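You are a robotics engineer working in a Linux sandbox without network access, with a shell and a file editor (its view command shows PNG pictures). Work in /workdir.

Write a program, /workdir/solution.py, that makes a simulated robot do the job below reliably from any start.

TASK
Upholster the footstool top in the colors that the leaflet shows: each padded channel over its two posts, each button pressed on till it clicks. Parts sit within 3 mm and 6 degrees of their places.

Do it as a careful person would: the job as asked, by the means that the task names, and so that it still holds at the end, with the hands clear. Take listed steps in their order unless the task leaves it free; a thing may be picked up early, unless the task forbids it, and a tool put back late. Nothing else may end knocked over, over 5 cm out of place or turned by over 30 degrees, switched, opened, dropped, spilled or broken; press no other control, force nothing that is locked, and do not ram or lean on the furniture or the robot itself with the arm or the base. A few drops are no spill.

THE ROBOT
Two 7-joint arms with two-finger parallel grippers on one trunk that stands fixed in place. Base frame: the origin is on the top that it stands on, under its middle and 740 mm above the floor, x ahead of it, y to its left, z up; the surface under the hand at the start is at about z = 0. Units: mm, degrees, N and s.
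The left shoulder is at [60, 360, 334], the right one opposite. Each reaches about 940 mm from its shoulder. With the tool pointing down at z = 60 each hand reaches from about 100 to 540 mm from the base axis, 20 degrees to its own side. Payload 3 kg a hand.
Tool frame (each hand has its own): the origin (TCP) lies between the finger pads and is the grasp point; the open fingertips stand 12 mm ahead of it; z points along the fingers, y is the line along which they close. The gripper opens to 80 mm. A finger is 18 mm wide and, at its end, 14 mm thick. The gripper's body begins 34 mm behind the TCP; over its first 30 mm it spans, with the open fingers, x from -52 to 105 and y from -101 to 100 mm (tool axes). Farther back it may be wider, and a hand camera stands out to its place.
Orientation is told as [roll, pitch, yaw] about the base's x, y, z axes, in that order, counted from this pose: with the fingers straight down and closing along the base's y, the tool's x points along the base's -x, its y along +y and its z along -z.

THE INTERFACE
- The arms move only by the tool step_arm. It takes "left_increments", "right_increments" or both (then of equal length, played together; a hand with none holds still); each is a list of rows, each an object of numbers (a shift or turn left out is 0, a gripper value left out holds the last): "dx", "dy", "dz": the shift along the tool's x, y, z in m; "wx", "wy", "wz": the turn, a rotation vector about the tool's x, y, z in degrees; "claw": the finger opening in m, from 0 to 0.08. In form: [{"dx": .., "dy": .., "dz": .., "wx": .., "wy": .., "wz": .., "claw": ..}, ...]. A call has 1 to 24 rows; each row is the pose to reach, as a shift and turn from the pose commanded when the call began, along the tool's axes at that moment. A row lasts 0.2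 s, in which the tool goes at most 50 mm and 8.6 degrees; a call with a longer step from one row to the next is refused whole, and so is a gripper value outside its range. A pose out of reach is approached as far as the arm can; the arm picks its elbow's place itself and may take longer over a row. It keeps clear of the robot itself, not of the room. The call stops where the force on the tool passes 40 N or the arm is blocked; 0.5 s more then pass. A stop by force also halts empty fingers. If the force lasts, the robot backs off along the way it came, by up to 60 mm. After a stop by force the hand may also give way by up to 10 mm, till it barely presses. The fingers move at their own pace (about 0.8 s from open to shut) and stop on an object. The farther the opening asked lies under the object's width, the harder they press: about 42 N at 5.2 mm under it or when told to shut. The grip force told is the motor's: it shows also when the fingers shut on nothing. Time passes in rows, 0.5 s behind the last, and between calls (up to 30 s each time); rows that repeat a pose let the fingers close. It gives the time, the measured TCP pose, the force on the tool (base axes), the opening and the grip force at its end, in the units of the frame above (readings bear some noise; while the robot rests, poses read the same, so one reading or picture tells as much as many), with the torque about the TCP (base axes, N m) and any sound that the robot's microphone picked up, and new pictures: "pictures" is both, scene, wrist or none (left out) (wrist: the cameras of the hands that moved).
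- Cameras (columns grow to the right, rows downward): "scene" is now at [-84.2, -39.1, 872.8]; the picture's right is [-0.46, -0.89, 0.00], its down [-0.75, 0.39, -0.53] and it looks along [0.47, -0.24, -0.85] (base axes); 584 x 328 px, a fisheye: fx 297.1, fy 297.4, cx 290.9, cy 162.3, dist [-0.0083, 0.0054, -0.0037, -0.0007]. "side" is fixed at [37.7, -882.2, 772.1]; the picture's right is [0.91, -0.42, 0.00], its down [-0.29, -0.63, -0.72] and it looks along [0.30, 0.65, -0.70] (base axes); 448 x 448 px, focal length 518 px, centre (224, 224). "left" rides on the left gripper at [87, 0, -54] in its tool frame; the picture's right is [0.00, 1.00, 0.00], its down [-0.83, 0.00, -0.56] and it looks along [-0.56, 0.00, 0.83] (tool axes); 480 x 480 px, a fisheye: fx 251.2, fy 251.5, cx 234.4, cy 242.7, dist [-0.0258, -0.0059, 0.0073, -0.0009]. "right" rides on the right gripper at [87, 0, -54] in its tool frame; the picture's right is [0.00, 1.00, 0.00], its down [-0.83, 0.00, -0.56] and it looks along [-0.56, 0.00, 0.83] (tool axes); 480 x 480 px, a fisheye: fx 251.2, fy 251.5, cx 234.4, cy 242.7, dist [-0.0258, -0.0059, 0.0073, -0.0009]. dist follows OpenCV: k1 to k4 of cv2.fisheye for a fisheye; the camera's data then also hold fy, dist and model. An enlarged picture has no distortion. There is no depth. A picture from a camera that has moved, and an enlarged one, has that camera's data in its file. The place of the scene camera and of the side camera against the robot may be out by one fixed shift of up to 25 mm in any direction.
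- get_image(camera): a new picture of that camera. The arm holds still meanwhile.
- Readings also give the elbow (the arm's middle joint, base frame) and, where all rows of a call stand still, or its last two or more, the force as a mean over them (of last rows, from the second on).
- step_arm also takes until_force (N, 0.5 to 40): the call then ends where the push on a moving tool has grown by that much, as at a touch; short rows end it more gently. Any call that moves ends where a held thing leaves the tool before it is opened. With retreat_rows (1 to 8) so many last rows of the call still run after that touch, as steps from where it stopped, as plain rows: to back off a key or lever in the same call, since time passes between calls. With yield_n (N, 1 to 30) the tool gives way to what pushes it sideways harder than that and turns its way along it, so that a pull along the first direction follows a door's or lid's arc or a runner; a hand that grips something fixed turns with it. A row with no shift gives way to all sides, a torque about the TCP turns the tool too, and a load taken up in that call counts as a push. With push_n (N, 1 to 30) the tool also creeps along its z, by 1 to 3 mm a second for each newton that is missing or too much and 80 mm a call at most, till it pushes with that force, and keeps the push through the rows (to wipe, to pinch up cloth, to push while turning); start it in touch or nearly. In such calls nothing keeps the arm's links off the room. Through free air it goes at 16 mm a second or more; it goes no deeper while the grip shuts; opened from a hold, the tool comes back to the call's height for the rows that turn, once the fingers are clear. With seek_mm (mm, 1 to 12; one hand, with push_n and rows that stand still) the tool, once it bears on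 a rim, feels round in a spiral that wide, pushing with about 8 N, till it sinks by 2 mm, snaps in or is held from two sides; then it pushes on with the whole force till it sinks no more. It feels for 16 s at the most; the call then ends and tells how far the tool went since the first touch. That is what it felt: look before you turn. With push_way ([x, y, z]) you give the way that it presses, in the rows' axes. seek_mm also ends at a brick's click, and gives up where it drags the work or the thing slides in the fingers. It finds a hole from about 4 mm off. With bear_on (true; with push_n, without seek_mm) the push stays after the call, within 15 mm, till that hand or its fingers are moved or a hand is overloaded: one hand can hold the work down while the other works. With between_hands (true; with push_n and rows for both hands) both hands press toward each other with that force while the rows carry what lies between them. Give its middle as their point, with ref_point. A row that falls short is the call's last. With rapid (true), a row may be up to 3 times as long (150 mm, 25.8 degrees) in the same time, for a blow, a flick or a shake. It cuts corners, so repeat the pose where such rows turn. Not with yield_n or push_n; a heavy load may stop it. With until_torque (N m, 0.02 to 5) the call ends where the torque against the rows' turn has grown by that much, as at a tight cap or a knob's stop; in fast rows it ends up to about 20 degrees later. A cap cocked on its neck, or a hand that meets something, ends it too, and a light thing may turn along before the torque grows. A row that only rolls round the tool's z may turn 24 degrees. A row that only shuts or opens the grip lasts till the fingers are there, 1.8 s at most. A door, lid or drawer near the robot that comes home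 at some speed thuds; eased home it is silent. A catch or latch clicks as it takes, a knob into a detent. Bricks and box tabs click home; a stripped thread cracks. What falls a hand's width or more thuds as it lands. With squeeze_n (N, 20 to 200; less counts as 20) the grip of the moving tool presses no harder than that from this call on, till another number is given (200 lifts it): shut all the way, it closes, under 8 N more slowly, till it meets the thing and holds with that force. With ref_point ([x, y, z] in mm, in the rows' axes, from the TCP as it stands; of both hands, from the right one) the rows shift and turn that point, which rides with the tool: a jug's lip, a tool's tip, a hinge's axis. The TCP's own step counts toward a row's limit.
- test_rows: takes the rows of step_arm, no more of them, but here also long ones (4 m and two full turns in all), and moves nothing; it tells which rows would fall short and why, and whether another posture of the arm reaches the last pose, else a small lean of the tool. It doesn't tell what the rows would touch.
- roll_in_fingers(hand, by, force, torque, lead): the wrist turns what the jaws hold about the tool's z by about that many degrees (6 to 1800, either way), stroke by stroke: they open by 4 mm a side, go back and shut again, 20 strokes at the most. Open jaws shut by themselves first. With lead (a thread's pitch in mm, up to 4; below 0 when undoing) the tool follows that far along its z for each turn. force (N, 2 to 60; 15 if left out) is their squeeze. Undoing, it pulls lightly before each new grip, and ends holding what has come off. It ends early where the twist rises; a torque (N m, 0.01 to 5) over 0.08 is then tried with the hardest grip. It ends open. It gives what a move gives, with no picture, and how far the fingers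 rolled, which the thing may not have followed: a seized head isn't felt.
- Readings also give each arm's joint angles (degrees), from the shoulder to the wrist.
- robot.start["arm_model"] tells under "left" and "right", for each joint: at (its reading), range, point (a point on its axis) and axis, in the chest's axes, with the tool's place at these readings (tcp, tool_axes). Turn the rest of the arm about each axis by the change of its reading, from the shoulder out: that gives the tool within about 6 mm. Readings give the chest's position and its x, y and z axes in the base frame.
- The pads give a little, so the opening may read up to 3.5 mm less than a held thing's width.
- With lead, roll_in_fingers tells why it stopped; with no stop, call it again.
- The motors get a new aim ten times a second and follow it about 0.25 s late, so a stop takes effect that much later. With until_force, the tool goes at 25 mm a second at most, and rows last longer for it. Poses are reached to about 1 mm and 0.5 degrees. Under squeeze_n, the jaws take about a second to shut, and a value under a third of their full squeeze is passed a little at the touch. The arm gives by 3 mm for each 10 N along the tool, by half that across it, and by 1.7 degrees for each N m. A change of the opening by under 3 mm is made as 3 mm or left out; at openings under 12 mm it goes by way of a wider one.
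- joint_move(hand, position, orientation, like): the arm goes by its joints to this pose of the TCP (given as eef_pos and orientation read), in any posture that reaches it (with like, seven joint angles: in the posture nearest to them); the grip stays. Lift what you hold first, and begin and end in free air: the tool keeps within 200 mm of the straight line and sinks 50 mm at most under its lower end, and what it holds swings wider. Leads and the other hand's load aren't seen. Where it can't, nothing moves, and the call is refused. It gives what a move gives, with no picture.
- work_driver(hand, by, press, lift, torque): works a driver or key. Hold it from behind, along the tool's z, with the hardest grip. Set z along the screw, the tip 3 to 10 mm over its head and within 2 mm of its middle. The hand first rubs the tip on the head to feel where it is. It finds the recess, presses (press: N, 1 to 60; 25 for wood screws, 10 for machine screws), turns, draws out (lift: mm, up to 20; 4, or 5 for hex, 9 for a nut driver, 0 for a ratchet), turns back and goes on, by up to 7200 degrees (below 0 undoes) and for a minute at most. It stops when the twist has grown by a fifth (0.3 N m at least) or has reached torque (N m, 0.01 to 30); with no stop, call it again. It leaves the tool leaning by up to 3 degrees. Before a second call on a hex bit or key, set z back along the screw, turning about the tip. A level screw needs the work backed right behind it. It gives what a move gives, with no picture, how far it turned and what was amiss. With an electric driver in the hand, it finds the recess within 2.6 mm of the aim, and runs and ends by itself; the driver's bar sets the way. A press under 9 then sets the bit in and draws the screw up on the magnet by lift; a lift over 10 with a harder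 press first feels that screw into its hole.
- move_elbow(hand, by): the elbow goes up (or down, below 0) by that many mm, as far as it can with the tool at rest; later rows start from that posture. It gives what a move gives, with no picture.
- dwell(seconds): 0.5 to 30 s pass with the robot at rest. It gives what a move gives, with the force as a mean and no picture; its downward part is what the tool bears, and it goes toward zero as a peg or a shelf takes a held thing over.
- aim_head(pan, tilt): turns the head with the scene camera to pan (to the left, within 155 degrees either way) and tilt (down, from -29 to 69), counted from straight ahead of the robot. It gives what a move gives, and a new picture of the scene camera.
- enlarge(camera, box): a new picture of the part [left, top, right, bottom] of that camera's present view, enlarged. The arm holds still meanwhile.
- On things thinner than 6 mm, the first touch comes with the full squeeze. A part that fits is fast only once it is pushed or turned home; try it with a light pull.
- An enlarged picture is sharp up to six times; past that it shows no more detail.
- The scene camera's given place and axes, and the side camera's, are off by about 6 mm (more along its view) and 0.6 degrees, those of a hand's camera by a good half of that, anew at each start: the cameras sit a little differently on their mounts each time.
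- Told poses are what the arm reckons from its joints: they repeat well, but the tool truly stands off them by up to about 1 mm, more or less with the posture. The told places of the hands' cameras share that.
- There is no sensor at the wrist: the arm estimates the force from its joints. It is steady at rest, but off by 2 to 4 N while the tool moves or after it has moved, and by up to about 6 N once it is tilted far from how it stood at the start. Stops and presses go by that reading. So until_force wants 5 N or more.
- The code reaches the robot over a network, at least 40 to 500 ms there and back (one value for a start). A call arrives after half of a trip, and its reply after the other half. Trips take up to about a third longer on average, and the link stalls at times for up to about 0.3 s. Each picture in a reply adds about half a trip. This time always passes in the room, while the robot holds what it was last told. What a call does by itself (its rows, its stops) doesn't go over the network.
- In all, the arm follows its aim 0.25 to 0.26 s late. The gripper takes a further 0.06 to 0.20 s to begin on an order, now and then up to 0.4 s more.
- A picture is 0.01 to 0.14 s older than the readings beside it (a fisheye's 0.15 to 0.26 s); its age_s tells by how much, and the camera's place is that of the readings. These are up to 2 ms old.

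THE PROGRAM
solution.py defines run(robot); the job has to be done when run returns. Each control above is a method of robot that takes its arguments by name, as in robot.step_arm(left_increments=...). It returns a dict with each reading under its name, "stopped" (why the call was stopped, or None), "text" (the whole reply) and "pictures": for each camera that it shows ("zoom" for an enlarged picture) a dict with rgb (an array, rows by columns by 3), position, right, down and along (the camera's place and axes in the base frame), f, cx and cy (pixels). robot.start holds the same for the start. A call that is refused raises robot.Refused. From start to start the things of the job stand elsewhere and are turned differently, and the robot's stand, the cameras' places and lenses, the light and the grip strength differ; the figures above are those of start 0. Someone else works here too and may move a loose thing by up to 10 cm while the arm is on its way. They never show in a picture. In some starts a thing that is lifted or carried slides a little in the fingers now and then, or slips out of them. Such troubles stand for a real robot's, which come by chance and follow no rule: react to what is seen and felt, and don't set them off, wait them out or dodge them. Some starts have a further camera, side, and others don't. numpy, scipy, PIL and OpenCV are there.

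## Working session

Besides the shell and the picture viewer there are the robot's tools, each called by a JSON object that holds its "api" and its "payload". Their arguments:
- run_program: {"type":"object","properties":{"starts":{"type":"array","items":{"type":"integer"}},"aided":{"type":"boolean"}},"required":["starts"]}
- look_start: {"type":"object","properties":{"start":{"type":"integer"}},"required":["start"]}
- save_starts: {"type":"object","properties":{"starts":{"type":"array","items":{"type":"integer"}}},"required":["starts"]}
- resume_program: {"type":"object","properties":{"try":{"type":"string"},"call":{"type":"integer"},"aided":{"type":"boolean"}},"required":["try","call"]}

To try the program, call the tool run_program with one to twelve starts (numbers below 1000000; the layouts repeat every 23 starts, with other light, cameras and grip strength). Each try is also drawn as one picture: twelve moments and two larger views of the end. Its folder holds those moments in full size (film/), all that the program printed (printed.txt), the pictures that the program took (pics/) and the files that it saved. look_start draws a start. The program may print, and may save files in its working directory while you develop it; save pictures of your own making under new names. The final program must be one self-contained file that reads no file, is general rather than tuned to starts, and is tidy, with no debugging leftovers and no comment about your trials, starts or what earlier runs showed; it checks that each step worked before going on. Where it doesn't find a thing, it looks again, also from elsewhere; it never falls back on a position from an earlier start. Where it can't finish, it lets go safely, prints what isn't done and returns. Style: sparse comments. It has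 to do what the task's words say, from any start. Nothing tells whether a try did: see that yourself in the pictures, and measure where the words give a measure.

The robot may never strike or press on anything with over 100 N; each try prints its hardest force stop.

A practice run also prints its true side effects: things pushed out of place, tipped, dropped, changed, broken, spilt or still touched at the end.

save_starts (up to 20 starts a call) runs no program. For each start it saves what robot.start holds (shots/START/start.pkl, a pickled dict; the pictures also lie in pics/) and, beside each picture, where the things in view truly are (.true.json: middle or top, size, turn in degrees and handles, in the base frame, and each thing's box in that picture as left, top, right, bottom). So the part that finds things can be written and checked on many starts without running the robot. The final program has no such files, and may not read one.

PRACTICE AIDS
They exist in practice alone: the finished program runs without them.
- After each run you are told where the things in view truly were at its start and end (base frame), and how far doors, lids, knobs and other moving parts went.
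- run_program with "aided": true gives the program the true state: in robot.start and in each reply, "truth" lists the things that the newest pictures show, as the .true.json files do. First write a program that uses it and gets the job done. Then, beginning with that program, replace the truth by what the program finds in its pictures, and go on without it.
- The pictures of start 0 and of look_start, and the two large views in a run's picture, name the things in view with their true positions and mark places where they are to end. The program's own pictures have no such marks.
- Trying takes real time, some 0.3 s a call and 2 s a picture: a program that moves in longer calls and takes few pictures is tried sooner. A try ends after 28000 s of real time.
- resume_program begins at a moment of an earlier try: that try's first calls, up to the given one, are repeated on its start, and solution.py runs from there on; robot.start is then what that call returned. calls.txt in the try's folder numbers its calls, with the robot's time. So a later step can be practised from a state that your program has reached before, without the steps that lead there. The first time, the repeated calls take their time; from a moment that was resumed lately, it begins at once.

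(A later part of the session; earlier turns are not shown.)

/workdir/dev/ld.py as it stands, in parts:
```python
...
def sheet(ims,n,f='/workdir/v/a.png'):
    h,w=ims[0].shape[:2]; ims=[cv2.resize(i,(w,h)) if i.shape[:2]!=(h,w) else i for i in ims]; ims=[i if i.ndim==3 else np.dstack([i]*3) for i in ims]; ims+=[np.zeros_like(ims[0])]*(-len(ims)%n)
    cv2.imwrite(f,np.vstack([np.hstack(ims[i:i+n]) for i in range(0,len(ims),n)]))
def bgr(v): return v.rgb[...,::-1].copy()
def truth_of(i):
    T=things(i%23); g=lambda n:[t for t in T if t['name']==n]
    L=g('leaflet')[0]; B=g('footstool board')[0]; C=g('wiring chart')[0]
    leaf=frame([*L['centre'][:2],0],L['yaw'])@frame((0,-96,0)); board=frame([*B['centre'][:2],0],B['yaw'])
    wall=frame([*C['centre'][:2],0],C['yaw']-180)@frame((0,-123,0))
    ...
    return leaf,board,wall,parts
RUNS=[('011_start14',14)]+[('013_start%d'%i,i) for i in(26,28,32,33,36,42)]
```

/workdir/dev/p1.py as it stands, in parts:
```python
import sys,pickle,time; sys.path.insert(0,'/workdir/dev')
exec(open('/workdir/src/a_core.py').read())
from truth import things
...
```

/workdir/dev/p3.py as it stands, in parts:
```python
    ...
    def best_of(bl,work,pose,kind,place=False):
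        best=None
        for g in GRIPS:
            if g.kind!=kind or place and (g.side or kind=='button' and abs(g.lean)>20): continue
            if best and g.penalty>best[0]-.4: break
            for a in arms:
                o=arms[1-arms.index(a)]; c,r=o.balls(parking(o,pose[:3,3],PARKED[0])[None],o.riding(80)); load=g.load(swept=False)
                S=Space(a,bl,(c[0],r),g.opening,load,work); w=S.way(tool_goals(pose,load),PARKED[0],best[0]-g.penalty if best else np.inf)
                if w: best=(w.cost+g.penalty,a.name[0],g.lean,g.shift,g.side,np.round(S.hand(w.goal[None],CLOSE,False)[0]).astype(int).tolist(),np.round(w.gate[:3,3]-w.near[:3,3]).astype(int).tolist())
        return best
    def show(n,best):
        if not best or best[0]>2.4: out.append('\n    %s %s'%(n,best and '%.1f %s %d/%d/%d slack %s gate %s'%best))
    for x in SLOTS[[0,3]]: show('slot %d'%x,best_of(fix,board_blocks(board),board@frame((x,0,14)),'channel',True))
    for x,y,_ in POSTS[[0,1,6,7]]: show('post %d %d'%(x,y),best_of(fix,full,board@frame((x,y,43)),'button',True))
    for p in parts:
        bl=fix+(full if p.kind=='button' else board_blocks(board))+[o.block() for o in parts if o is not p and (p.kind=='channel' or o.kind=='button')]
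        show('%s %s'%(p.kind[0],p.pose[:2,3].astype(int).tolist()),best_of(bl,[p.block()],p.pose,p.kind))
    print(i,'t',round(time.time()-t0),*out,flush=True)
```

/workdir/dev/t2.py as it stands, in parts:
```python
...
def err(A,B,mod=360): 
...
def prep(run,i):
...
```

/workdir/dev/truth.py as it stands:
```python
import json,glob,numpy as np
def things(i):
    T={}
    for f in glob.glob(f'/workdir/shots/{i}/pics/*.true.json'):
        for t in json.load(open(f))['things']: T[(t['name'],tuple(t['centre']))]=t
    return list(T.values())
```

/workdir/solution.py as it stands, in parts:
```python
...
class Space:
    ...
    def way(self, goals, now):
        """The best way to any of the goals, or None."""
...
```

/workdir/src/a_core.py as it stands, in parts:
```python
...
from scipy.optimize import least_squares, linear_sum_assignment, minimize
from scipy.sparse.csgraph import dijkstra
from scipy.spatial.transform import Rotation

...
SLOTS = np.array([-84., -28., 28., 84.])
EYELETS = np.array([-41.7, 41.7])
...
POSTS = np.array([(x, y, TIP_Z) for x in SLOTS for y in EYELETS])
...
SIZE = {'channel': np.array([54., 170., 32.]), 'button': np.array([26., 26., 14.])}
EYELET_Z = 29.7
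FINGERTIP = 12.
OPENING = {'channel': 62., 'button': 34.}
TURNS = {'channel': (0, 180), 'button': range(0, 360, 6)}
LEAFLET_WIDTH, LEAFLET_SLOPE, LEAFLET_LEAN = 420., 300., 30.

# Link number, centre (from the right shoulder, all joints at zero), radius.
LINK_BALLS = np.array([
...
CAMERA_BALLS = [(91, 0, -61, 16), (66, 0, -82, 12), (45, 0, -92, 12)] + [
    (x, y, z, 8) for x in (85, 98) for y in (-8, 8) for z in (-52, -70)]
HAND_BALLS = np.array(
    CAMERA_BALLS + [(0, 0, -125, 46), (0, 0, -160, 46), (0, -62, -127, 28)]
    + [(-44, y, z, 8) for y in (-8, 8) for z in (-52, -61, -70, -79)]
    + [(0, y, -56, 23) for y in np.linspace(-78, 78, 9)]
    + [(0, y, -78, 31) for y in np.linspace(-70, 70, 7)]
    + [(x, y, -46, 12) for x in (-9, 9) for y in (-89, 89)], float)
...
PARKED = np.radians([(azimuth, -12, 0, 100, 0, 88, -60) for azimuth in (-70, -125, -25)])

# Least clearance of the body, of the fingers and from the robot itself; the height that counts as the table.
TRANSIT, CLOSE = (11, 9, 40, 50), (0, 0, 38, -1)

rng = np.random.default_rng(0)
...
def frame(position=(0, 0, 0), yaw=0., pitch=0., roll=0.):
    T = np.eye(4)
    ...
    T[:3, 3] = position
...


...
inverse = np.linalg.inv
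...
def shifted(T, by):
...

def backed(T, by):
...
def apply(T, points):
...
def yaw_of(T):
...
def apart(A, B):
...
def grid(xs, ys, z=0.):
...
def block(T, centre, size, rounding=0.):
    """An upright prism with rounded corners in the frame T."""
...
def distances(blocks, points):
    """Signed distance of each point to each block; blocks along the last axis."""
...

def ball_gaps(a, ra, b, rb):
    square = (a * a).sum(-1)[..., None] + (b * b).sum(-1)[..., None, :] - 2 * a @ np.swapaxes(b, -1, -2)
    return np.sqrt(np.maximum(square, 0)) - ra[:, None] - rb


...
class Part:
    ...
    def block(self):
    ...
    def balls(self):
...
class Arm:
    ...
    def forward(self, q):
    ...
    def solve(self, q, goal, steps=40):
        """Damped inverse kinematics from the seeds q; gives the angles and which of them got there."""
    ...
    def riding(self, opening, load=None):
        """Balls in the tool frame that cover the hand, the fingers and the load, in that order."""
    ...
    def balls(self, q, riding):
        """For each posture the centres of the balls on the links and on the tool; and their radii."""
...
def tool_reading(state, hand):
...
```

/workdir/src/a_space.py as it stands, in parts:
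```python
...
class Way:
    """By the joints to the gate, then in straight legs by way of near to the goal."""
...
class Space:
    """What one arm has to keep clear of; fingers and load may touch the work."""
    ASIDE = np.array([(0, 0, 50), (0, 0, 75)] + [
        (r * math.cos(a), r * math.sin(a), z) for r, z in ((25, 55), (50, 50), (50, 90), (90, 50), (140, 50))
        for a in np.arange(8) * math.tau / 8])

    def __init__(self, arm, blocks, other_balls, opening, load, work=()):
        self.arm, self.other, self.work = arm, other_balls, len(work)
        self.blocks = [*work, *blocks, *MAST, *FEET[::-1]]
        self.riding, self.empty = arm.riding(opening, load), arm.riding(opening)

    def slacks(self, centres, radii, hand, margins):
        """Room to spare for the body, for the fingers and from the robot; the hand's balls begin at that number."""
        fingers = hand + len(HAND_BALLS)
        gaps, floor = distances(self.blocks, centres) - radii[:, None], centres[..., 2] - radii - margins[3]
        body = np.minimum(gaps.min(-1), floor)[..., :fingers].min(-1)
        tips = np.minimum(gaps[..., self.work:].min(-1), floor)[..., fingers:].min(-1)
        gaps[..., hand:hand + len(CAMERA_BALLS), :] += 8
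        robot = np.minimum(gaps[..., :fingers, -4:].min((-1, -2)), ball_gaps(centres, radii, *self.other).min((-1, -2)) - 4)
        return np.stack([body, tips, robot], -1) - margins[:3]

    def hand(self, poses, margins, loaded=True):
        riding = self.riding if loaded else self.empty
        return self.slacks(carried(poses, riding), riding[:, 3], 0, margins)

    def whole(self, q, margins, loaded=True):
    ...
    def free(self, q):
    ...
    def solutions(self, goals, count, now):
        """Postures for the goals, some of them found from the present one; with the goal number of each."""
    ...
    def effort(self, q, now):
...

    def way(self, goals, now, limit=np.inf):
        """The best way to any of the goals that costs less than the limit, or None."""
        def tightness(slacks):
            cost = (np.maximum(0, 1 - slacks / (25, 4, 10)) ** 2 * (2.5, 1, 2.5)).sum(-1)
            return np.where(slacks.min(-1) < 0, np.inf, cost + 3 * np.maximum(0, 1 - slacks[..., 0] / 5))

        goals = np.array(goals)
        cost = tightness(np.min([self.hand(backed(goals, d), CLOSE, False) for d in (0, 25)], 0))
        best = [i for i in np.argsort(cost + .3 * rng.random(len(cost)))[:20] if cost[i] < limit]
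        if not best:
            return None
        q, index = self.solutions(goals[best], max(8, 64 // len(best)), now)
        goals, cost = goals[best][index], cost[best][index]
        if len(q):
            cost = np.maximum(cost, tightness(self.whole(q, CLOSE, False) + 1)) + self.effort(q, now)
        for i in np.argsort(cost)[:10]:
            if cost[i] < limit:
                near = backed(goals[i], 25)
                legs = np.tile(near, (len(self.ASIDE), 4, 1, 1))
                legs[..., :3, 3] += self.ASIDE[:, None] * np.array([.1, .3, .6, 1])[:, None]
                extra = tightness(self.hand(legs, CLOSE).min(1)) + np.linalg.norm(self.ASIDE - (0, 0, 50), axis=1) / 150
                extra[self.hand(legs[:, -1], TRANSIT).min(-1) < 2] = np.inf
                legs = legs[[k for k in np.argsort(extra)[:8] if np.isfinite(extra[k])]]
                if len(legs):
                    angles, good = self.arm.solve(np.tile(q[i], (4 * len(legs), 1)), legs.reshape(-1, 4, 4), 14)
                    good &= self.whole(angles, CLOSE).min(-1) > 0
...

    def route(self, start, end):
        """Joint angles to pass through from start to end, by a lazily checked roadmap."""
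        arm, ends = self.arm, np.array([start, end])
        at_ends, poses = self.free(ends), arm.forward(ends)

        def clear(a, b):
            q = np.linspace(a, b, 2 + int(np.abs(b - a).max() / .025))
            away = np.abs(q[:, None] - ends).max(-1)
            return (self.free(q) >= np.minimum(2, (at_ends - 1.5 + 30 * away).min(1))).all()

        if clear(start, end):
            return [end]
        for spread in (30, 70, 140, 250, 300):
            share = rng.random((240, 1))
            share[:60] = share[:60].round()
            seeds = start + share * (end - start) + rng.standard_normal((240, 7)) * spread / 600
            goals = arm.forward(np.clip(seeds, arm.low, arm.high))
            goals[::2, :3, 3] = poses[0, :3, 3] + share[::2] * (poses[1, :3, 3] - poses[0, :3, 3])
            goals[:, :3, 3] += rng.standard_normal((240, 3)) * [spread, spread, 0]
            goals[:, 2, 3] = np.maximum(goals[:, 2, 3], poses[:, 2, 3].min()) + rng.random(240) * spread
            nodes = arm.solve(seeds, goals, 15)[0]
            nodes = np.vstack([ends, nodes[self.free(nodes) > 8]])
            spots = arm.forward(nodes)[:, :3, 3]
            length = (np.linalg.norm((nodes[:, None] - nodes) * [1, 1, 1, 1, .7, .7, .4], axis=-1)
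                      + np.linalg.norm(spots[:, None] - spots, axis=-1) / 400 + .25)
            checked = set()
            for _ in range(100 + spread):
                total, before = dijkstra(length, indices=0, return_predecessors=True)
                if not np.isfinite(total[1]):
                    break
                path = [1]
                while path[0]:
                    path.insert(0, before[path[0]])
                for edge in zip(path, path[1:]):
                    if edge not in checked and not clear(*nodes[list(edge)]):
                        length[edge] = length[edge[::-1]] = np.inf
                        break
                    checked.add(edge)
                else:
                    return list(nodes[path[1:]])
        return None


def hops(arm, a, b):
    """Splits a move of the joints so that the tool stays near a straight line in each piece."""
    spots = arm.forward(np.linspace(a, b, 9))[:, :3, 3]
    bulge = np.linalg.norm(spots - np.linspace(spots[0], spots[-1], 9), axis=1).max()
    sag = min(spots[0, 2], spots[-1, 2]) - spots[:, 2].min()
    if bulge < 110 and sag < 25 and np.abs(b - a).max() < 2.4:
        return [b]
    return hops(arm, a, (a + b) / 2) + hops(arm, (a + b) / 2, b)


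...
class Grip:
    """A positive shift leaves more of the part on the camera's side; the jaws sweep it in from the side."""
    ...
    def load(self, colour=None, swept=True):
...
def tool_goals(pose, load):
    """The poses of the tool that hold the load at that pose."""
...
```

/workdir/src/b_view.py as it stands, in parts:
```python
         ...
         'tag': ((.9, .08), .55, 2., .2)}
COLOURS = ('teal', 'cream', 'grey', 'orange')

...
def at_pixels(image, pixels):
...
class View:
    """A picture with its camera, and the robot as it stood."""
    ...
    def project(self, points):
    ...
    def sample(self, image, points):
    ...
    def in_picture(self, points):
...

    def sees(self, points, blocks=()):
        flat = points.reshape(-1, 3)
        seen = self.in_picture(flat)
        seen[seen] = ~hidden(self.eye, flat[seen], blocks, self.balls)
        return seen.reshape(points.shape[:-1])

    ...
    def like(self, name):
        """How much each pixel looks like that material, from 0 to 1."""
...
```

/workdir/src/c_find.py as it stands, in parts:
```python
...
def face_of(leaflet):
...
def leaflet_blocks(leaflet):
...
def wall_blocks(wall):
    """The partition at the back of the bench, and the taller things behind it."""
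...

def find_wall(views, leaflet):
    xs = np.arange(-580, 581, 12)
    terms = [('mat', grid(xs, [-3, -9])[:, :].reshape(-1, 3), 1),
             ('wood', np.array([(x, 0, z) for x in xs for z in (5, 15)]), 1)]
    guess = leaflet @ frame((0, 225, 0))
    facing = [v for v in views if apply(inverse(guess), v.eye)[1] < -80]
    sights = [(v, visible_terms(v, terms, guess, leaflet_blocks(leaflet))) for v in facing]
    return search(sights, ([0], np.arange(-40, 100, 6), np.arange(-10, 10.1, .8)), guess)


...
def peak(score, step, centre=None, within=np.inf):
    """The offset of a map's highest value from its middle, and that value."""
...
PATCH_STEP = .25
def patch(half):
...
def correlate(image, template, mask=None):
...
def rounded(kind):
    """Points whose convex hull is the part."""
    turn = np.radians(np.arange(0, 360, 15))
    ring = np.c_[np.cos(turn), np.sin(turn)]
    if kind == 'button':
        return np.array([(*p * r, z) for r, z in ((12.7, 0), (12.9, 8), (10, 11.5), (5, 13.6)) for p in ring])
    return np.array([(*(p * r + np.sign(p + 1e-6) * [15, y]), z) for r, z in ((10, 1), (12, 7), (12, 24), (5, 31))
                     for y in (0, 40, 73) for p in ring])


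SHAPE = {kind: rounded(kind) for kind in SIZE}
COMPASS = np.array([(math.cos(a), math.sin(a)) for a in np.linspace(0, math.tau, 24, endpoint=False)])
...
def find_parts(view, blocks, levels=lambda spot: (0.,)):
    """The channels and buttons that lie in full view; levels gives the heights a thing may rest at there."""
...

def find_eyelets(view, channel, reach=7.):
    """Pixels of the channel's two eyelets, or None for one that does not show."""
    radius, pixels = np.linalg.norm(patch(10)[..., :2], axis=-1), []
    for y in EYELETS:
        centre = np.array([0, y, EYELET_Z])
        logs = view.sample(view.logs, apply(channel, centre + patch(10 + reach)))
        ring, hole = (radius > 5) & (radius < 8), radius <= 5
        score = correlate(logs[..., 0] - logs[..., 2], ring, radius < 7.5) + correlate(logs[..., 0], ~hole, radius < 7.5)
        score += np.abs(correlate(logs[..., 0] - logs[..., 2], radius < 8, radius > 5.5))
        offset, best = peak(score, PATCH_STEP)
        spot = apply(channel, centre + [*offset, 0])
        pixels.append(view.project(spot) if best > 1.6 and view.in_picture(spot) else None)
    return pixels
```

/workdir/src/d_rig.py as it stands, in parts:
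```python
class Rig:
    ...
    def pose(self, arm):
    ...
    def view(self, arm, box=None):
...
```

```bash
cd /workdir && python3 - <<'EOF'
s=open('src/a_space.py').read()
s=s.replace('''        best = [i for i in np.argsort(cost + .3 * rng.random(len(cost)))[:20] if cost[i] < limit]
        if not best:
            return None
        q, index = self.solutions(goals[best], max(8, 64 // len(best)), now)
        goals, cost = goals[best][index], cost[best][index]
        if len(q):
            cost = np.maximum(cost, tightness(self.whole(q, CLOSE, False) + 1)) + self.effort(q, now)
        for i in np.argsort(cost)[:10]:
            if cost[i] < limit:
''','''        goals, cost = goals[cost < limit], cost[cost < limit]
        if not len(goals):
            return None
        q, index = self.solutions(goals, int(np.clip(240 / len(goals), 5, 30)), now)
        if not len(q):
            return None
        goals = goals[index]
        cost = np.maximum(cost[index], tightness(self.whole(q, CLOSE, False) + 1)) + self.effort(q, now)
        order = np.argsort(cost)
        for i in order[np.sort(np.unique(index[order], return_index=True)[1])][:10]:
            if cost[i] < limit:
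''')
open('src/a_space.py','w').write(s)
EOF
export OMP_NUM_THREADS=1 OPENBLAS_NUM_THREADS=1; (python3 dev/p3.py 6 21 5 > v/o1.txt 2>&1 & python3 dev/p3.py 13 14 15 8 > v/o2.txt 2>&1; wait); cat v/o1.txt v/o2.txt
cat > dev/v3.py <<'EOF'
exec(open('/workdir/dev/ld.py').read())
L=pickle.load(open('runs/007_start20/log.pkl','rb'))
print(L[13].keys())
EOF
python3 dev/v3.py
```

```text
6 t 9 
    c [82, 195] 4.4 l 40/45/0 slack [18, 19, 9] gate [0, 0, 50] 
    b [4, 84] 2.8 r -28/0/0 slack [10, 6, 63] gate [0, 0, 50] 
    b [-53, 226] 3.3 l 40/0/0 slack [22, 6, 5] gate [0, 0, 50] 
    b [226, 340] None
21 t 7 
    b [325, 291] 2.4 r 0/0/12 slack [7, 4, 71] gate [-64, -64, 50]
5 t 6 
    b [135, 263] 5.0 r -28/-4/22 slack [10, 6, 8] gate [0, 0, 50] 
    b [44, -239] 5.7 r 50/0/-22 slack [10, 4, 11] gate [0, 0, 50]
13 t 8 
    b [314, 336] None
14 t 7 
    b [334, 277] 5.2 l -20/0/-22 slack [16, 5, 56] gate [-35, 35, 50] 
    b [6, 213] 2.6 r -20/0/0 slack [25, 5, 7] gate [25, 0, 55]
15 t 5 
    b [125, 267] 7.0 l 50/4/-22 slack [10, 6, 5] gate [0, 0, 50]
8 t 8 
    slot 84 3.2 r 0/60/0 slack [29, 34, 6] gate [25, 0, 55] 
    c [99, -74] 2.8 r 15/60/0 slack [18, 19, 163] gate [0, 0, 50]
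dict_keys(['cam', 'box', 'tag', 'pic', 'st'])
```

```bash
cd /workdir && cat > dev/p6.py <<'EOF'
exec(open('/workdir/dev/ld.py').read())
for i,x,y,g,yw in [(6,226,340,Grip('button',0,4,-22),175),(13,314,336,Grip('button',0,0,-12),58)]:
    st=pickle.load(open(f'/workdir/shots/{i}/start.pkl','rb')); arms=[Arm(h,st) for h in('left','right')]
    leaf,board,wall,parts=truth_of(i); wall=wall@frame((0,-4,0)); p=[p for p in parts if abs(p.pose[0,3]-x)+abs(p.pose[1,3]-y)<3][0]
    bl=leaflet_blocks(leaf)+wall_blocks(wall); a,o=arms; c,r=o.balls(PARKED[:1],o.riding(80))
    load=g.load(swept=False); S=Space(a,bl,(c[0],r),g.opening,load,[p.block()])
    G=np.array(tool_goals(p.pose,load)); k=np.argmin([abs((yaw_of(t)-yw+180)%360-180) for t in G])
    q,ix=S.solutions(G[k:k+1],30,PARKED[0]); w=S.whole(q,CLOSE,False); ef=S.effort(q,PARKED[0])
    print(i,'way',S.way(G,PARKED[0]) is not None)
    for j in np.argsort(-np.minimum(w[:,0],w[:,2]))[:4]:
        legs=np.tile(backed(G[k],25),(len(S.ASIDE),4,1,1)); legs[...,:3,3]+=S.ASIDE[:,None]*np.array([.1,.3,.6,1])[:,None]
        an,good=a.solve(np.tile(q[j],(4*len(legs),1)),legs.reshape(-1,4,4),14)
        cl=S.whole(an,CLOSE).reshape(-1,4,3).min(1); tr=S.whole(an[3::4],TRANSIT); m=np.minimum(cl.min(1),tr.min(1))-99*~good.reshape(-1,4).all(1); b=m.argmax()
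        print('  ',np.round(np.degrees(q[j])),np.round(w[j]),round(ef[j],1),'best gate',np.round(S.ASIDE[b]),np.round(cl[b]),np.round(tr[b]),good.reshape(-1,4)[b])
EOF
python3 dev/p6.py
```

```text
6 way False
   [ -32.   18.   21.  169. -135.    9.  -62.] [6. 4. 9.] 2.2 best gate [35. 35. 50.] [-12.  10.   0.] [-14.   1.  -2.] [ True  True  True  True]
   [ 143.  -19. -156.  170. -133.   10.  -65.] [6. 4. 7.] 4.1 best gate [  -0. -140.   50.] [-16.   3.  -2.] [ 5. -2.  5.] [False False False False]
   [ -26.   18.   17.  169. -138.    8.  -57.] [6. 4. 9.] 2.1 best gate [  -0. -140.   50.] [-19.   2.  -9.] [13. 12.  5.] [ True  True  True  True]
   [ 143.  -19. -156.  170. -133.   10.  -65.] [6. 4. 6.] 4.1 best gate [  -0. -140.   50.] [-16.   3.  -2.] [ 5. -2.  5.] [False False False False]
13 way False
   [-29.  26.  46. 170.  66. -20.   7.] [ 7.  4. 49.] 2.1 best gate [-99. -99.  50.] [-19.  -7. -19.] [  8.  12. -21.] [ True  True  True  True]
   [ 149.  -27. -132.  170.   68.  -21.    5.] [ 5.  4. 49.] 3.0 best gate [-99. -99.  50.] [-19.  -7. -19.] [  8.  12. -21.] [ True  True  True  True]
   [-31.  27.  48. 169.  68. -21.   5.] [ 4.  4. 49.] 2.1 best gate [-99. -99.  50.] [-19.  -7. -19.] [  8.  12. -21.] [ True  True  True  True]
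   [-31.  27.  48. 169.  68. -21.   5.] [ 4.  4. 49.] 2.1 best gate [-99. -99.  50.] [-19.  -7. -19.] [  8.  12. -21.] [ True  True  True  True]
```

```bash
cd /workdir && python3 - <<'EOF'
s=open('src/a_core.py').read()
s=s.replace("# Least clearance of the body, of the fingers and from the robot itself; the height that counts as the table.\nTRANSIT, CLOSE = (11, 9, 40, 50), (0, 0, 38, -1)","# Least clearance of the body, of the fingers, from the robot itself and above the table.\nTRANSIT, CLOSE = np.array([11, 9, 40, 58]), np.array([0, 0, 38, -2])")
open('src/a_core.py','w').write(s)
s=open('src/a_space.py').read()
s=s.replace('''    ASIDE = np.array([(0, 0, 50), (0, 0, 75)] + [''','''    ASIDE = np.array([(0, 0, 15), (0, 0, 30), (0, 0, 50), (0, 0, 75)] + [''')
a=s.index('    def slacks('); b=s.index('    def hand(')
s=s[:a]+'''    def slacks(self, centres, radii, hand, margins):
        """Room to spare beyond each of the margins; the hand's balls begin at that number."""
        fingers = hand + len(HAND_BALLS)
        gaps, floor = distances(self.blocks, centres) - radii[:, None], centres[..., 2] - radii
        body = np.minimum(gaps.min(-1), floor)[..., :fingers].min(-1)
        tips = gaps[..., fingers:, self.work:].min((-1, -2))
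        gaps[..., hand:hand + len(CAMERA_BALLS), :] += 8
        other = ball_gaps(centres, radii, *self.other).min((-1, -2)) - 4
        robot = np.minimum(gaps[..., :fingers, -4:].min((-1, -2)), other)
        return np.stack([body, tips, robot, floor.min(-1)], -1) - margins

'''+s[b:]
a=s.index('    def way(self, goals'); b=s.index('    def route(')
s=s[:a]+'''    @staticmethod
    def tightness(slacks):
        cost = (np.maximum(0, 1 - slacks[..., :3] / (25, 5, 10)) ** 2 * (2.5, 1.5, 2.5)).sum(-1)
        return np.where(slacks.min(-1) < 0, np.inf, cost + 3 * np.maximum(0, 1 - slacks[..., 0] / 5))

    def gate(self, q, near):
        """From the posture q by a straight leg towards free air: the cost, the angles and the pose there."""
        def rate(on_leg, at_end, aside):
            return (self.tightness(on_leg.min(1)) / 3 + np.maximum(0, 2 - at_end).sum(-1) / 12
                    + np.linalg.norm(aside - (0, 0, 50), axis=1) / 200 + 99 * (at_end[:, 2] < -1))

        legs = np.tile(near, (len(self.ASIDE), 4, 1, 1))
        legs[..., :3, 3] += self.ASIDE[:, None] * np.array([.1, .3, .6, 1])[:, None]
        rough = rate(self.hand(legs, CLOSE), self.hand(legs[:, -1], TRANSIT), self.ASIDE)
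        chosen = np.r_[0, 1, np.argsort(rough)[:8]]
        angles, good = self.arm.solve(np.tile(q, (4 * len(chosen), 1)), legs[chosen].reshape(-1, 4, 4), 14)
        cost = rate(self.whole(angles, CLOSE).reshape(-1, 4, 4), self.whole(angles[3::4], TRANSIT), self.ASIDE[chosen])
        cost[~good.reshape(-1, 4).all(1)] = np.inf
        return cost.min(), angles[3::4][cost.argmin()], legs[chosen[cost.argmin()], -1]

    def way(self, goals, now, limit=50):
        """The best way to any of the goals that costs less than the limit, or None."""
        goals, best = np.array(goals), None
        cost = self.tightness(np.min([self.hand(backed(goals, d), CLOSE, False) for d in (0, 25)], 0))
        goals, cost = goals[cost < limit], cost[cost < limit]
        q, index = self.solutions(goals, int(np.clip(240 / len(goals), 5, 30)), now) if len(goals) else ((), ())
        if not len(q):
            return None
        cost = np.maximum(cost[index], self.tightness(self.whole(q, CLOSE, False) + 1)) + self.effort(q, now)
        order = np.argsort(cost)
        for i in order[np.sort(np.unique(index[order], return_index=True)[1])][:8]:
            if cost[i] < limit:
                near = backed(goals[index[i]], 25)
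                extra, angles, gate = self.gate(q[i], near)
                if cost[i] + extra < limit:
                    best, limit = Way(cost[i] + extra, angles, gate, near, goals[index[i]]), cost[i] + extra - .1
        return best

'''+s[b:]
s=s.replace('''        at_ends, poses = self.free(ends), arm.forward(ends)

        def clear(a, b):
            q = np.linspace(a, b, 2 + int(np.abs(b - a).max() / .025))
            away = np.abs(q[:, None] - ends).max(-1)
            return (self.free(q) >= np.minimum(2, (at_ends - 1.5 + 30 * away).min(1))).all()
''','''        at_ends, poses = self.whole(ends, TRANSIT), arm.forward(ends)

        def allowed(q, spare=0):
            """The margins shrink near an end that is itself tight."""
            away = np.maximum(0, np.linalg.norm(arm.forward(q)[:, None, :3, 3] - poses[:, :3, 3], axis=-1) - 30)
            least = np.minimum(2, (at_ends - 1.5 + away[..., None] * (.08, .1, .05, .5)).min(1))
            return (self.whole(q, TRANSIT) >= least + spare).all(1)

        def clear(a, b):
            return allowed(np.linspace(a, b, 2 + int(np.abs(b - a).max() / .025))).all()
''').replace("nodes[self.free(nodes) > 8]","nodes[allowed(nodes, 3)]")
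open('src/a_space.py','w').write(s)
s=open('dev/p3.py').read().replace("if best else np.inf","if best else 50")
s=s.replace("if w: best=(","if w: W[:]=[S,w]; best=(").replace("    def show(n,best):\n","    W=[]\n    def show(n,best):\n        if best:\n            t=time.time(); r=W[0].route(W[1].q,PARKED[0]); t=time.time()-t\n            if r is None or t>3: out.append('\\n    ROUTE %s %s %.0f s'%(n,r and len(r),t))\n")
open('dev/p3.py','w').write(s)
EOF
export OMP_NUM_THREADS=1 OPENBLAS_NUM_THREADS=1; (python3 dev/p3.py $(seq 0 10) > v/o1.txt 2>&1 & python3 dev/p3.py $(seq 11 22) > v/o2.txt 2>&1; wait); cat v/o1.txt v/o2.txt
```

```text
0 t 20 
    b [169, -335] None
1 t 11
2 t 58 
    ROUTE slot -84 2 5 s 
    ROUTE slot 84 2 5 s 
    ROUTE post -84 -41 2 4 s 
    ROUTE b [273, -193] 2 5 s 
    ROUTE b [237, 275] 3 7 s 
    ROUTE b [266, 334] None 9 s 
    ROUTE b [202, -229] 2 7 s 
    b [679, -76] 2.7 r -20/-4/0 slack [13, 26, 476, 6] gate [0, 0, 50]
3 t 35 
    ROUTE post -84 41 2 3 s 
    ROUTE post 84 41 2 3 s 
    ROUTE c [118, -124] 2 5 s 
    b [0, 213] 3.0 r -20/0/0 slack [24, 40, 7, 6] gate [25, 0, 55] 
    b [94, -50] 2.5 r 30/0/0 slack [17, 29, 123, 7] gate [0, 0, 50]
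4 t 42 
    ROUTE slot -84 2 4 s 
    ROUTE slot 84 2 5 s 
    ROUTE post -84 -41 2 3 s 
    ROUTE c [257, 257] 2 7 s 
    ROUTE c [168, -243] 2 5 s 
    ROUTE b [98, -113] 2 3 s
5 t 12 
    b [135, 263] 5.1 r -28/-4/22 slack [9, 32, 7, 7] gate [0, 0, 50] 
    b [44, -239] 5.8 r 50/4/-12 slack [9, 6, 8, 7] gate [0, 0, 50]
6 t 47 
    ROUTE slot 84 2 4 s 
    ROUTE post 84 -41 2 5 s 
    ROUTE c [82, 195] 3 11 s 
    c [82, 195] 4.7 l 40/45/0 slack [18, 37, 9, 20] gate [-18, 18, 55] 
    ROUTE c [404, -143] 2 3 s 
    b [4, 84] 3.1 r -28/0/0 slack [9, 11, 63, 7] gate [18, -18, 55] 
    ROUTE b [-53, 226] 2 6 s 
    b [-53, 226] 3.3 l 40/0/0 slack [21, 10, 5, 7] gate [0, 0, 50] 
    ROUTE b [226, 340] None 4 s 
    b [226, 340] 9.3 l 0/0/-12 slack [10, 25, 11, 5] gate [0, 0, 15]
7 t 38 
    ROUTE b [-59, 54] 3 16 s 
    b [-59, 54] 5.1 r 50/0/12 slack [9, 20, 52, 7] gate [-50, 0, 50]
8 t 41 
    ROUTE slot -84 2 3 s 
    slot 84 3.7 r 0/60/0 slack [29, 76, 6, 35] gate [25, 0, 55] 
    ROUTE post -84 -41 2 4 s 
    ROUTE post -84 41 2 5 s 
    ROUTE post 84 -41 2 4 s 
    ROUTE post 84 41 2 3 s 
    c [99, -74] 2.8 r 15/60/0 slack [18, 42, 163, 20] gate [0, 0, 50] 
    ROUTE b [260, 307] 2 5 s
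9 t 17 
    ROUTE post 84 41 2 3 s
10 t 53 
    ROUTE slot -84 2 5 s 
    ROUTE slot 84 2 6 s 
    slot 84 4.3 l 30/60/0 slack [36, 64, 5, 34] gate [0, 0, 50] 
    ROUTE post -84 -41 2 3 s 
    ROUTE post -84 41 2 5 s 
    ROUTE post 84 -41 2 4 s 
    ROUTE post 84 41 2 4 s 
    ROUTE c [383, -223] 2 8 s 
    b [187, 316] 3.5 r -28/-4/0 slack [9, 42, 9, 7] gate [0, 0, 50] 
    ROUTE b [320, 21] 2 4 s
11 t 68 
    ROUTE slot -84 2 5 s 
    slot -84 4.3 l 30/60/0 slack [36, 69, 5, 34] gate [0, 0, 50] 
    ROUTE slot 84 2 4 s 
    ROUTE post -84 -41 2 4 s 
    ROUTE post -84 41 2 3 s 
    ROUTE c [393, -218] 2 6 s 
    ROUTE b [10, 203] 3 10 s 
    b [10, 203] 2.6 l -10/0/0 slack [33, 42, 7, 6] gate [0, 0, 50] 
    ROUTE b [76, -83] 2 4 s 
    ROUTE b [370, 261] None 10 s 
    b [370, 261] 3.2 r 0/0/22 slack [14, 21, 101, 5] gate [-18, 18, 55]
12 t 41 
    ROUTE slot -84 2 5 s 
    ROUTE slot 84 2 4 s 
    ROUTE post 84 -41 2 3 s 
    ROUTE b [185, -186] 2 5 s 
    ROUTE b [21, 163] 2 10 s
13 t 47 
    ROUTE slot -84 2 5 s 
    ROUTE slot 84 2 4 s 
    ROUTE post -84 -41 2 3 s 
    ROUTE post 84 -41 2 5 s 
    ROUTE b [314, 336] None 8 s 
    b [314, 336] 9.9 l -10/4/-22 slack [9, 21, 32, 6] gate [0, 0, 15] 
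    ROUTE b [134, -211] 2 4 s
14 t 40 
    ROUTE slot -84 2 3 s 
    ROUTE slot 84 2 3 s 
    ROUTE post -84 -41 2 3 s 
    ROUTE b [54, 144] 2 4 s 
    ROUTE b [334, 277] None 9 s 
    b [334, 277] 5.7 l -20/0/-22 slack [16, 19, 56, 6] gate [-35, 35, 50] 
    b [6, 213] 3.2 r -20/0/0 slack [24, 38, 7, 6] gate [25, 0, 55]
15 t 23 
    ROUTE slot -84 2 6 s 
    b [125, 267] 7.1 l 50/4/-22 slack [9, 19, 5, 7] gate [0, 0, 50]
16 t 26 
    ROUTE slot 84 2 3 s 
    b [97, -28] 2.9 l -28/0/0 slack [9, 21, 121, 7] gate [0, 0, 50] 
    ROUTE b [223, 247] 2 4 s 
    ROUTE b [215, -217] 2 3 s
17 t 46 
    ROUTE slot 84 2 5 s 
    ROUTE post 84 -41 2 3 s 
    ROUTE post 84 41 2 3 s 
    ROUTE c [166, 7] 2 5 s 
    b [-8, 81] 3.0 r -28/0/0 slack [9, 5, 65, 7] gate [0, 0, 50] 
    ROUTE b [205, 225] 3 7 s
18 t 66 
    ROUTE slot -84 2 5 s 
    ROUTE slot 84 2 4 s 
    ROUTE post -84 -41 2 4 s 
    ROUTE post 84 -41 2 4 s 
    ROUTE c [-40, 151] 3 18 s 
    c [-40, 151] 3.1 r 0/-25/0 slack [12, 45, 16, 21] gate [0, 25, 55] 
    ROUTE b [225, 235] 3 8 s 
    ROUTE b [170, -189] 2 5 s 
    b [313, 227] 3.0 r -10/-4/0 slack [13, 26, 70, 6] gate [0, 0, 75]
19 t 48 
    ROUTE slot -84 2 4 s 
    ROUTE slot 84 2 6 s 
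    ROUTE post -84 41 2 4 s 
    ROUTE post 84 -41 2 3 s 
    ROUTE post 84 41 2 4 s 
    ROUTE c [-76, 145] None 16 s 
    c [-76, 145] 3.0 r -10/0/0 slack [19, 51, 20, 21] gate [0, 0, 50]
20 t 5
21 t 55 
    ROUTE slot -84 2 6 s 
    ROUTE post -84 -41 2 3 s 
    ROUTE post -84 41 2 4 s 
    ROUTE post 84 -41 2 4 s 
    ROUTE b [325, 291] None 9 s 
    b [325, 291] 2.6 l 0/0/0 slack [12, 30, 70, 5] gate [18, 18, 55] 
    ROUTE b [255, -204] 2 6 s
22 t 25 
    ROUTE slot -84 2 4 s 
    ROUTE slot 84 2 3 s 
    ROUTE post -84 41 2 3 s 
    b [68, 52] 3.6 l 40/0/0 slack [10, 7, 110, 7] gate [25, 0, 55]
```

```bash
cd /workdir && python3 - <<'EOF'
s=open('src/a_space.py').read()
a=s.index('    def route('); b=s.index('def hops(')
s=s[:a]+'''    def route(self, start, end):
        """Joint angles to pass through from start to end, by two random trees that grow together; or None."""
        arm, ends = self.arm, np.array([start, end])
        at_ends, spots = self.whole(ends, TRANSIT), arm.forward(ends)[:, :3, 3]

        def allowed(a, b, count):
            """Checks so many postures on each line; the margins shrink near an end that is itself tight."""
            q = np.linspace(a, b, count + 1, axis=1)[:, 1:].reshape(-1, 7)
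            away = np.maximum(0, np.linalg.norm(arm.forward(q)[:, None, :3, 3] - spots, axis=-1) - 30)
            least = np.minimum(2, (at_ends - 1.5 + away[..., None] * (.05, .1, .03, .5)).min(1))
            return (self.whole(q, TRANSIT) >= least).all(1).reshape(-1, count)

        def clear(a, b):
            return all(allowed([a], [b], 2 + int(np.abs(b - a).max() / step)).all() for step in (.2, .02))

        def shortened(path):
            for _ in range(2):
                rest, path = [q for a, b in zip(path, path[1:]) for q in ((a + b) / 2, b)], path[:1]
                while rest:
                    k = next((k for k in range(len(rest) - 1, 0, -1) if clear(path[-1], rest[k])), 0)
                    path, rest = path + [rest[k]], rest[k + 1:]
                path.reverse()
            return path[1:]

        if clear(start, end):
            return [end]
        trees = [[start]], [[end]]
        for turn in range(240):
            paths, others = trees[turn % 2], trees[1 - turn % 2]
            nodes, far = np.array([p[-1] for p in paths]), np.array([p[-1] for p in others])
            picked = nodes[(len(nodes) * rng.random(14) ** .5).astype(int)]
            scale = rng.choice((.05, .15, .4), (14, 1))
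            aims = picked + scale * rng.standard_normal((14, 7))
            goals = arm.forward(picked[:8])
            goals[:, :3, 3] += 300 * scale[:8] * (rng.standard_normal((8, 3)) + (0, 0, .7))
            aims[:8] = arm.solve(aims[:8], goals, 5)[0]
            aims[-2:] = far[rng.integers(len(far))], np.r_[picked[-1, 0], PARKED[0, 1:]]
            nearest = np.linalg.norm(aims[:, None] - nodes, axis=-1).argmin(1)
            steps = np.clip(aims, arm.low, arm.high) - nodes[nearest]
            steps /= np.maximum(1, np.abs(steps).max(1, keepdims=True) / .35)
            share = allowed(nodes[nearest], nodes[nearest] + steps, 12).cumprod(1).mean(1)
            grown = [paths[k] + [nodes[k] + step * (s if s == 1 else .7 * s)]
                     for k, step, s in zip(nearest, steps, share) if s > .3]
            paths += grown
            if grown:
                new = np.array([p[-1] for p in grown])
                partner = np.linalg.norm(new[:, None] - far, axis=-1).argmin(1)
                for path, k, hopeful in zip(grown, partner, allowed(new, far[partner], 7).all(1)):
                    if hopeful and clear(path[-1], far[k]):
                        return shortened((path + others[k][::-1])[::-1 if turn % 2 else 1])
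        return None


'''+s[b:]
open('src/a_space.py','w').write(s)
s=open('src/a_core.py').read().replace("from scipy.sparse.csgraph import dijkstra\n","")
s=s.replace('''def ball_gaps(a, ra, b, rb):
    square''','''def ball_gaps(a, ra, b, rb):
    a, ra, b, rb = (x.astype(np.float32) for x in (a, ra, b, rb))
    square''')
open('src/a_core.py','w').write(s)
s=open('dev/p3.py').read().replace("t>3:","t>5:").replace("best[0]>2.4","best[0]>5")
open('dev/p3.py','w').write(s)
EOF
export OMP_NUM_THREADS=1 OPENBLAS_NUM_THREADS=1; (python3 dev/p3.py $(seq 0 10) > v/o1.txt 2>&1 & python3 dev/p3.py $(seq 11 22) > v/o2.txt 2>&1; wait); cat v/o1.txt v/o2.txt | tr '\n' ' ' | sed 's/  */ /g'
```

```text
0 t 4 b [169, -335] None 1 t 3 2 t 11 3 t 10 4 t 10 5 t 13 b [135, 263] 5.1 r -28/-4/22 slack [9, 34, 8, 7] gate [0, 0, 50] b [44, -239] 5.8 r 50/4/-12 slack [9, 6, 8, 7] gate [0, 0, 50] 6 t 35 ROUTE b [226, 340] 6 6 s b [226, 340] 9.3 l 0/0/-12 slack [10, 25, 11, 5] gate [0, 0, 15] 7 t 24 ROUTE b [-59, 54] None 11 s 8 t 17 9 t 9 10 t 12 11 t 10 12 t 5 13 t 13 ROUTE b [314, 336] None 4 s b [314, 336] 10.1 l -10/4/-22 slack [9, 21, 32, 6] gate [0, 0, 15] 14 t 12 b [334, 277] 5.7 l -20/0/-22 slack [16, 19, 56, 6] gate [-35, 35, 50] 15 t 12 b [125, 267] 7.1 l 50/4/-22 slack [9, 19, 5, 7] gate [0, 0, 50] 16 t 18 17 t 25 18 t 31 ROUTE c [-40, 151] 3 8 s 19 t 23 ROUTE c [-76, 145] 4 6 s ROUTE b [210, 296] 3 6 s 20 t 4 21 t 31 ROUTE b [236, 332] 5 5 s ROUTE b [325, 291] 4 5 s 22 t 9 
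```

```bash
cd /workdir && python3 - <<'EOF'
s=open('src/c_find.py').read()
s=s[:s.index('def find_eyelets')]
s=s.replace('''def find_wall(''','''def read_design(view, leaflet):
    """The colours of the channels by slot and of the buttons by post, from the leaflet's view from above; or None."""
    panel = face_of(leaflet) @ frame(PANEL)
    if not view.sees(apply(panel, grid((-60, 0, 60), (-50, 0, 50)))).all():
        return None
    wide, cells = grid(np.arange(-80, 81), np.arange(-64, 65)), grid(np.arange(-66, 67), np.arange(-52, 53))
    drawn = (np.abs(cells[..., :2]) < np.array([128.5, 100.5]) * PANEL_SCALE).all(-1)
    edge = (np.abs(cells[..., :2]) > np.array([114, 88]) * PANEL_SCALE).any(-1)
    light = view.sample(view.logs.mean(-1), apply(panel, wide))
    offset, fit = peak(cv2.matchTemplate(light, 1 - np.float32(drawn), cv2.TM_CCOEFF_NORMED, mask=np.float32(edge)), 1)

    def tones(spots):
        points = np.array(spots)[:, None] * (PANEL_SCALE, PANEL_SCALE, 0) + grid((-2, 0, 2), (-2, 0, 2)).reshape(-1, 3)
        logs = np.median(view.sample(view.logs, apply(panel, points + (*offset, 0))), 1)
        return np.c_[logs[:, ::2] - logs[:, 1:2], .4 * logs[:, 1]]

    def named(spots):
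        names = np.repeat(COLOURS, len(spots) // len(COLOURS))
        misfit = np.linalg.norm((tones(spots) - paper)[:, None] - [PRINTED[n] for n in names], axis=-1)
        rows, columns = linear_sum_assignment(misfit)
        return names[columns].tolist() if (misfit[rows, columns] <= misfit.min(1)).all() else None

    paper = np.median(tones([(x, -114, 0) for x in SLOTS]), 0)
    design = named([(x, 0, 0) for x in SLOTS]), named(POSTS)
    tag = tones([(0, -95, 0)])[0] - paper
    return design if fit > .6 and all(design) and tag[0] > .4 else None


def find_wall(''')
s+='''def find_channel(view, pose, colour, reach, spread):
    """Fits the channel's pose to its eyelets, within the spread of x, y, z, yaw and roll; None if they don't show."""
    radius, found = np.linalg.norm(patch(10)[..., :2], axis=-1), []
    ring, hole = (radius > 5) & (radius < 8), radius <= 5
    centres = [c for c in EYELET_CENTRES if view.faces(apply(pose, c))]
    for centre in centres:
        points = apply(pose, centre + patch(10 + reach))
        logs = view.sample(view.logs, points)
        gold = logs[..., 0] - logs[..., 2]
        score = correlate(gold, ring, radius < 7.5) + correlate(logs[..., 0], ~hole, radius < 7.5)
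        offset, best = peak(score + np.abs(correlate(gold, radius < 8, radius > 5.5)), PATCH_STEP)
        cloth = view.sample(view.like(colour), apply(pose, centre + (*offset, 0) + 13 * np.c_[COMPASS, np.zeros(24)]))
        if best > 1.3 and cloth.mean() > .3:
            found.append((centre, view.project(apply(pose, centre + (*offset, 0)))))
    if not found:
        return None

    def moved(x):
        return pose @ frame((x[0], x[1], x[2] + 30), x[3], 0, x[4]) @ frame((0, 0, -30))

    def errors(x):
        return np.ravel([view.project(apply(moved(x), centre)) - pixel for centre, pixel in found])

    fit = least_squares(lambda x: np.r_[errors(x), .3 * x / spread], np.zeros(5))
    return moved(fit.x) if np.abs(errors(fit.x)).max() < 3 and (len(found) == len(centres) or reach < 9) else None


def find_button(view, pose, colour, shifts, between=None):
    """The shift that lays the button's outline on edges; None if it doesn't show.

    With between, the way the jaws close, the sides that they hide are left out."""
    points = apply(pose, SHAPE['button'])
    points = points[cv2.convexHull(view.project(points).astype(np.float32), returnPoints=False)[:, 0]]
    pixels = view.project(points)
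    normals = (np.roll(pixels, 1, 0) - np.roll(pixels, -1, 0))[:, ::-1] * (1, -1)
    normals /= np.linalg.norm(normals, axis=1, keepdims=True)
    shown = np.ones(len(points), bool) if between is None else np.abs((points - pose[:3, 3]) @ between) < 10
    pixels = view.project(points[shown] + shifts[:, None])
    inner, outer = (at_pixels(view.logs, pixels + side * normals[shown]) for side in (-1.2, 1.2))
    step = np.linalg.norm(inner - outer, axis=-1) + 1.5 * np.linalg.norm(np.diff(inner - outer), axis=-1)
    middle = pixels.mean(1, keepdims=True)
    cloth = at_pixels(view.like(colour), middle + .6 * (pixels - middle)).mean(1)
    edges = (step / (step + .3)).mean(1)
    best = (edges + .2 * cloth).argmax()
    return shifted(pose, shifts[best]) if edges[best] > .33 and cloth[best] > .35 else None
'''
s=s.replace("turn = np.radians(np.arange(0, 360, 15))","turn = np.radians(np.arange(0, 360, 9 if kind == 'button' else 18))")
open('src/c_find.py','w').write(s)
s=open('src/a_core.py').read()
s=s.replace("EYELET_Z = 29.7\n","EYELET_CENTRES = np.array([(0, y, 29.7) for y in EYELETS])\n").replace("420., 300., 30.\n","420., 300., 30.\nPANEL, PANEL_SCALE = (133.7, 69.3, 0), .484\n")
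open('src/a_core.py','w').write(s)
s=open('src/b_view.py').read()
s=s.replace("COLOURS = (","# Red and blue against green, and lightness, of the leaflet's inks against its paper.\nPRINTED = {'teal': (-.8, .07, -.25), 'cream': (.02, -.2, -.08), 'grey': (0, .06, -.28), 'orange': (.75, -.6, -.33)}\nCOLOURS = (")
s=s.replace('''    def sees(self''','''    def faces(self, point):
        """Whether the point is in the picture, and in front of the gripper's body."""
        ray = (point - self.eye) @ self.pose[:3, :3]
        return self.in_picture(point) and ray[1] < .72 * ray[2]

    def sees(self''')
open('src/b_view.py','w').write(s)
EOF
cat > dev/t3.py <<'EOF'
exec(open('/workdir/dev/t2.py').read().split("if __name__")[0])
for run,i in RUNS:
    leaf,board,wall,parts,L,g=prep(run,i); o=[]
    for l in L:
        d=read_design(l['v'],leaf)
        if d: o.append(l['tag'][0]+('' if d==(['teal','cream','grey','orange'],['cream']*2+['orange']*2+['teal']*2+['grey']*2) else 'BAD'))
    print(i,o); o=[]
    for l in L:
        if l['tag']!='close': continue
        v=l['v']; P=find_parts(v,[]); p=min(P,key=lambda p:apart(p.pose,v.tool)) if P else None
        if not p or apart(p.pose,v.tool)>30: o.append('-'); continue
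        st=p.pose@frame((2,-3,0),1.5)
        if p.kind=='channel': r=find_channel(v,st,p.colour,12,np.array([9,9,.5,6,.1]))
        else: r=find_button(v,st,p.colour,grid(*[np.arange(-8,8,.3)]*2).reshape(-1,3))
        o.append(p.colour[0]+p.kind[0]+' '+('None' if r is None else '%.1f %.1f %.1f'%err(r,p.pose)))
    print('   ',' | '.join(o))
L=pickle.load(open('runs/007_start20/log.pkl','rb')); A=NS(correction=frame(),mat=None); ims=[]
for k,l in enumerate(L):
    v=View(l['pic'],A,(np.array([[0,0,5000.]]),np.ones(1))); v.chroma; T=tool_reading(l['st'],l['cam'])
    if 3<=k<=9:
        st=T@Grip('channel').load().pose; r=find_channel(v,st,'grey',7,np.array([.5,5,.7,.5,.5])); print(k,r is not None and np.round((inverse(st)@r)[:3,3],2),r is not None and round(yaw_of(inverse(st)@r),2))
    if k>=14:
        st=T@Grip('button').load().pose; sh=grid(np.arange(-7,7,.15),np.arange(-4,4,.3)).reshape(-1,3)@T[:3,:3].T; r=find_button(v,st,'teal',sh,T[:3,1]); print(k,r is not None and np.round((inverse(st)@r)[:3,3],2))
        if r is not None and v.dist is None:
            im=bgr(v); px=v.project(apply(r,SHAPE['button'])).astype(np.float32); cv2.polylines(im,[np.round(cv2.convexHull(px)*16).astype(np.int32)],True,(0,0,255),1,cv2.LINE_AA,4); ims.append(im)
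sheet(ims[:3],3)
EOF
python3 dev/t3.py
```

```text
14 ['f', 's', 'p', 'p']
    
26 ['f', 'p', 'p', 'c', 's']
    - | oc -0.3 -1.2 -0.2 | gc -0.1 -0.7 -0.2 | tb -0.2 0.1 1.5
28 ['p', 'p']
    tc None | cb 0.0 -0.1 1.5 | cc -0.2 0.5 0.3 | gb -0.0 -0.2 1.5 | gc None | ob -0.5 0.2 1.5
32 ['o', 'p', 'p']
    cb 0.1 -0.1 1.5 | cb -0.4 0.0 1.5 | tc 0.2 -0.3 0.1 | ob 0.3 -0.8 1.5 | tb -1.0 -0.8 1.5 | gb -0.1 -0.1 1.5
33 ['f', 'p', 'p', 's']
    tc -0.1 -0.1 0.1 | ob 0.1 -0.4 1.5 | gb -0.1 0.2 1.5 | tb 0.2 -0.3 1.5 | gb 0.1 -0.0 1.5
36 ['c', 'p', 'p']
    cb -0.1 -0.2 1.5 | tc 0.0 -0.4 -0.1 | gb -0.2 -0.2 1.5 | gb 0.1 0.1 1.5 | oc -0.4 -0.7 0.3
42 ['c', 'p', 'p']
    ob -0.1 0.2 1.5 | cc 0.4 0.5 -0.2 | gb -0.0 -0.0 1.5 | gc -4.2 5.0 -4.3 | tb -0.3 -0.2 1.5
3 [-0.    2.94  0.05] -0.0
4 [-0.36  3.19  0.34] 0.5
5 [-0.    2.69  0.05] -0.0
6 [-0.37  2.94  0.26] 0.5
7 [-0.23  3.2   0.39] 0.31
8 [-0.35  3.44  0.39] 0.47
9 [-0.35  3.45  0.6 ] 0.47
14 [-0.5   6.25  0.  ]
15 [-1.1   5.95  0.  ]
16 [0.1  5.95 0.  ]
17 [-0.2   6.55  0.  ]
18 [-0.2   6.55  0.  ]
19 [-0.5   6.55  0.  ]
20 False
21 False
```

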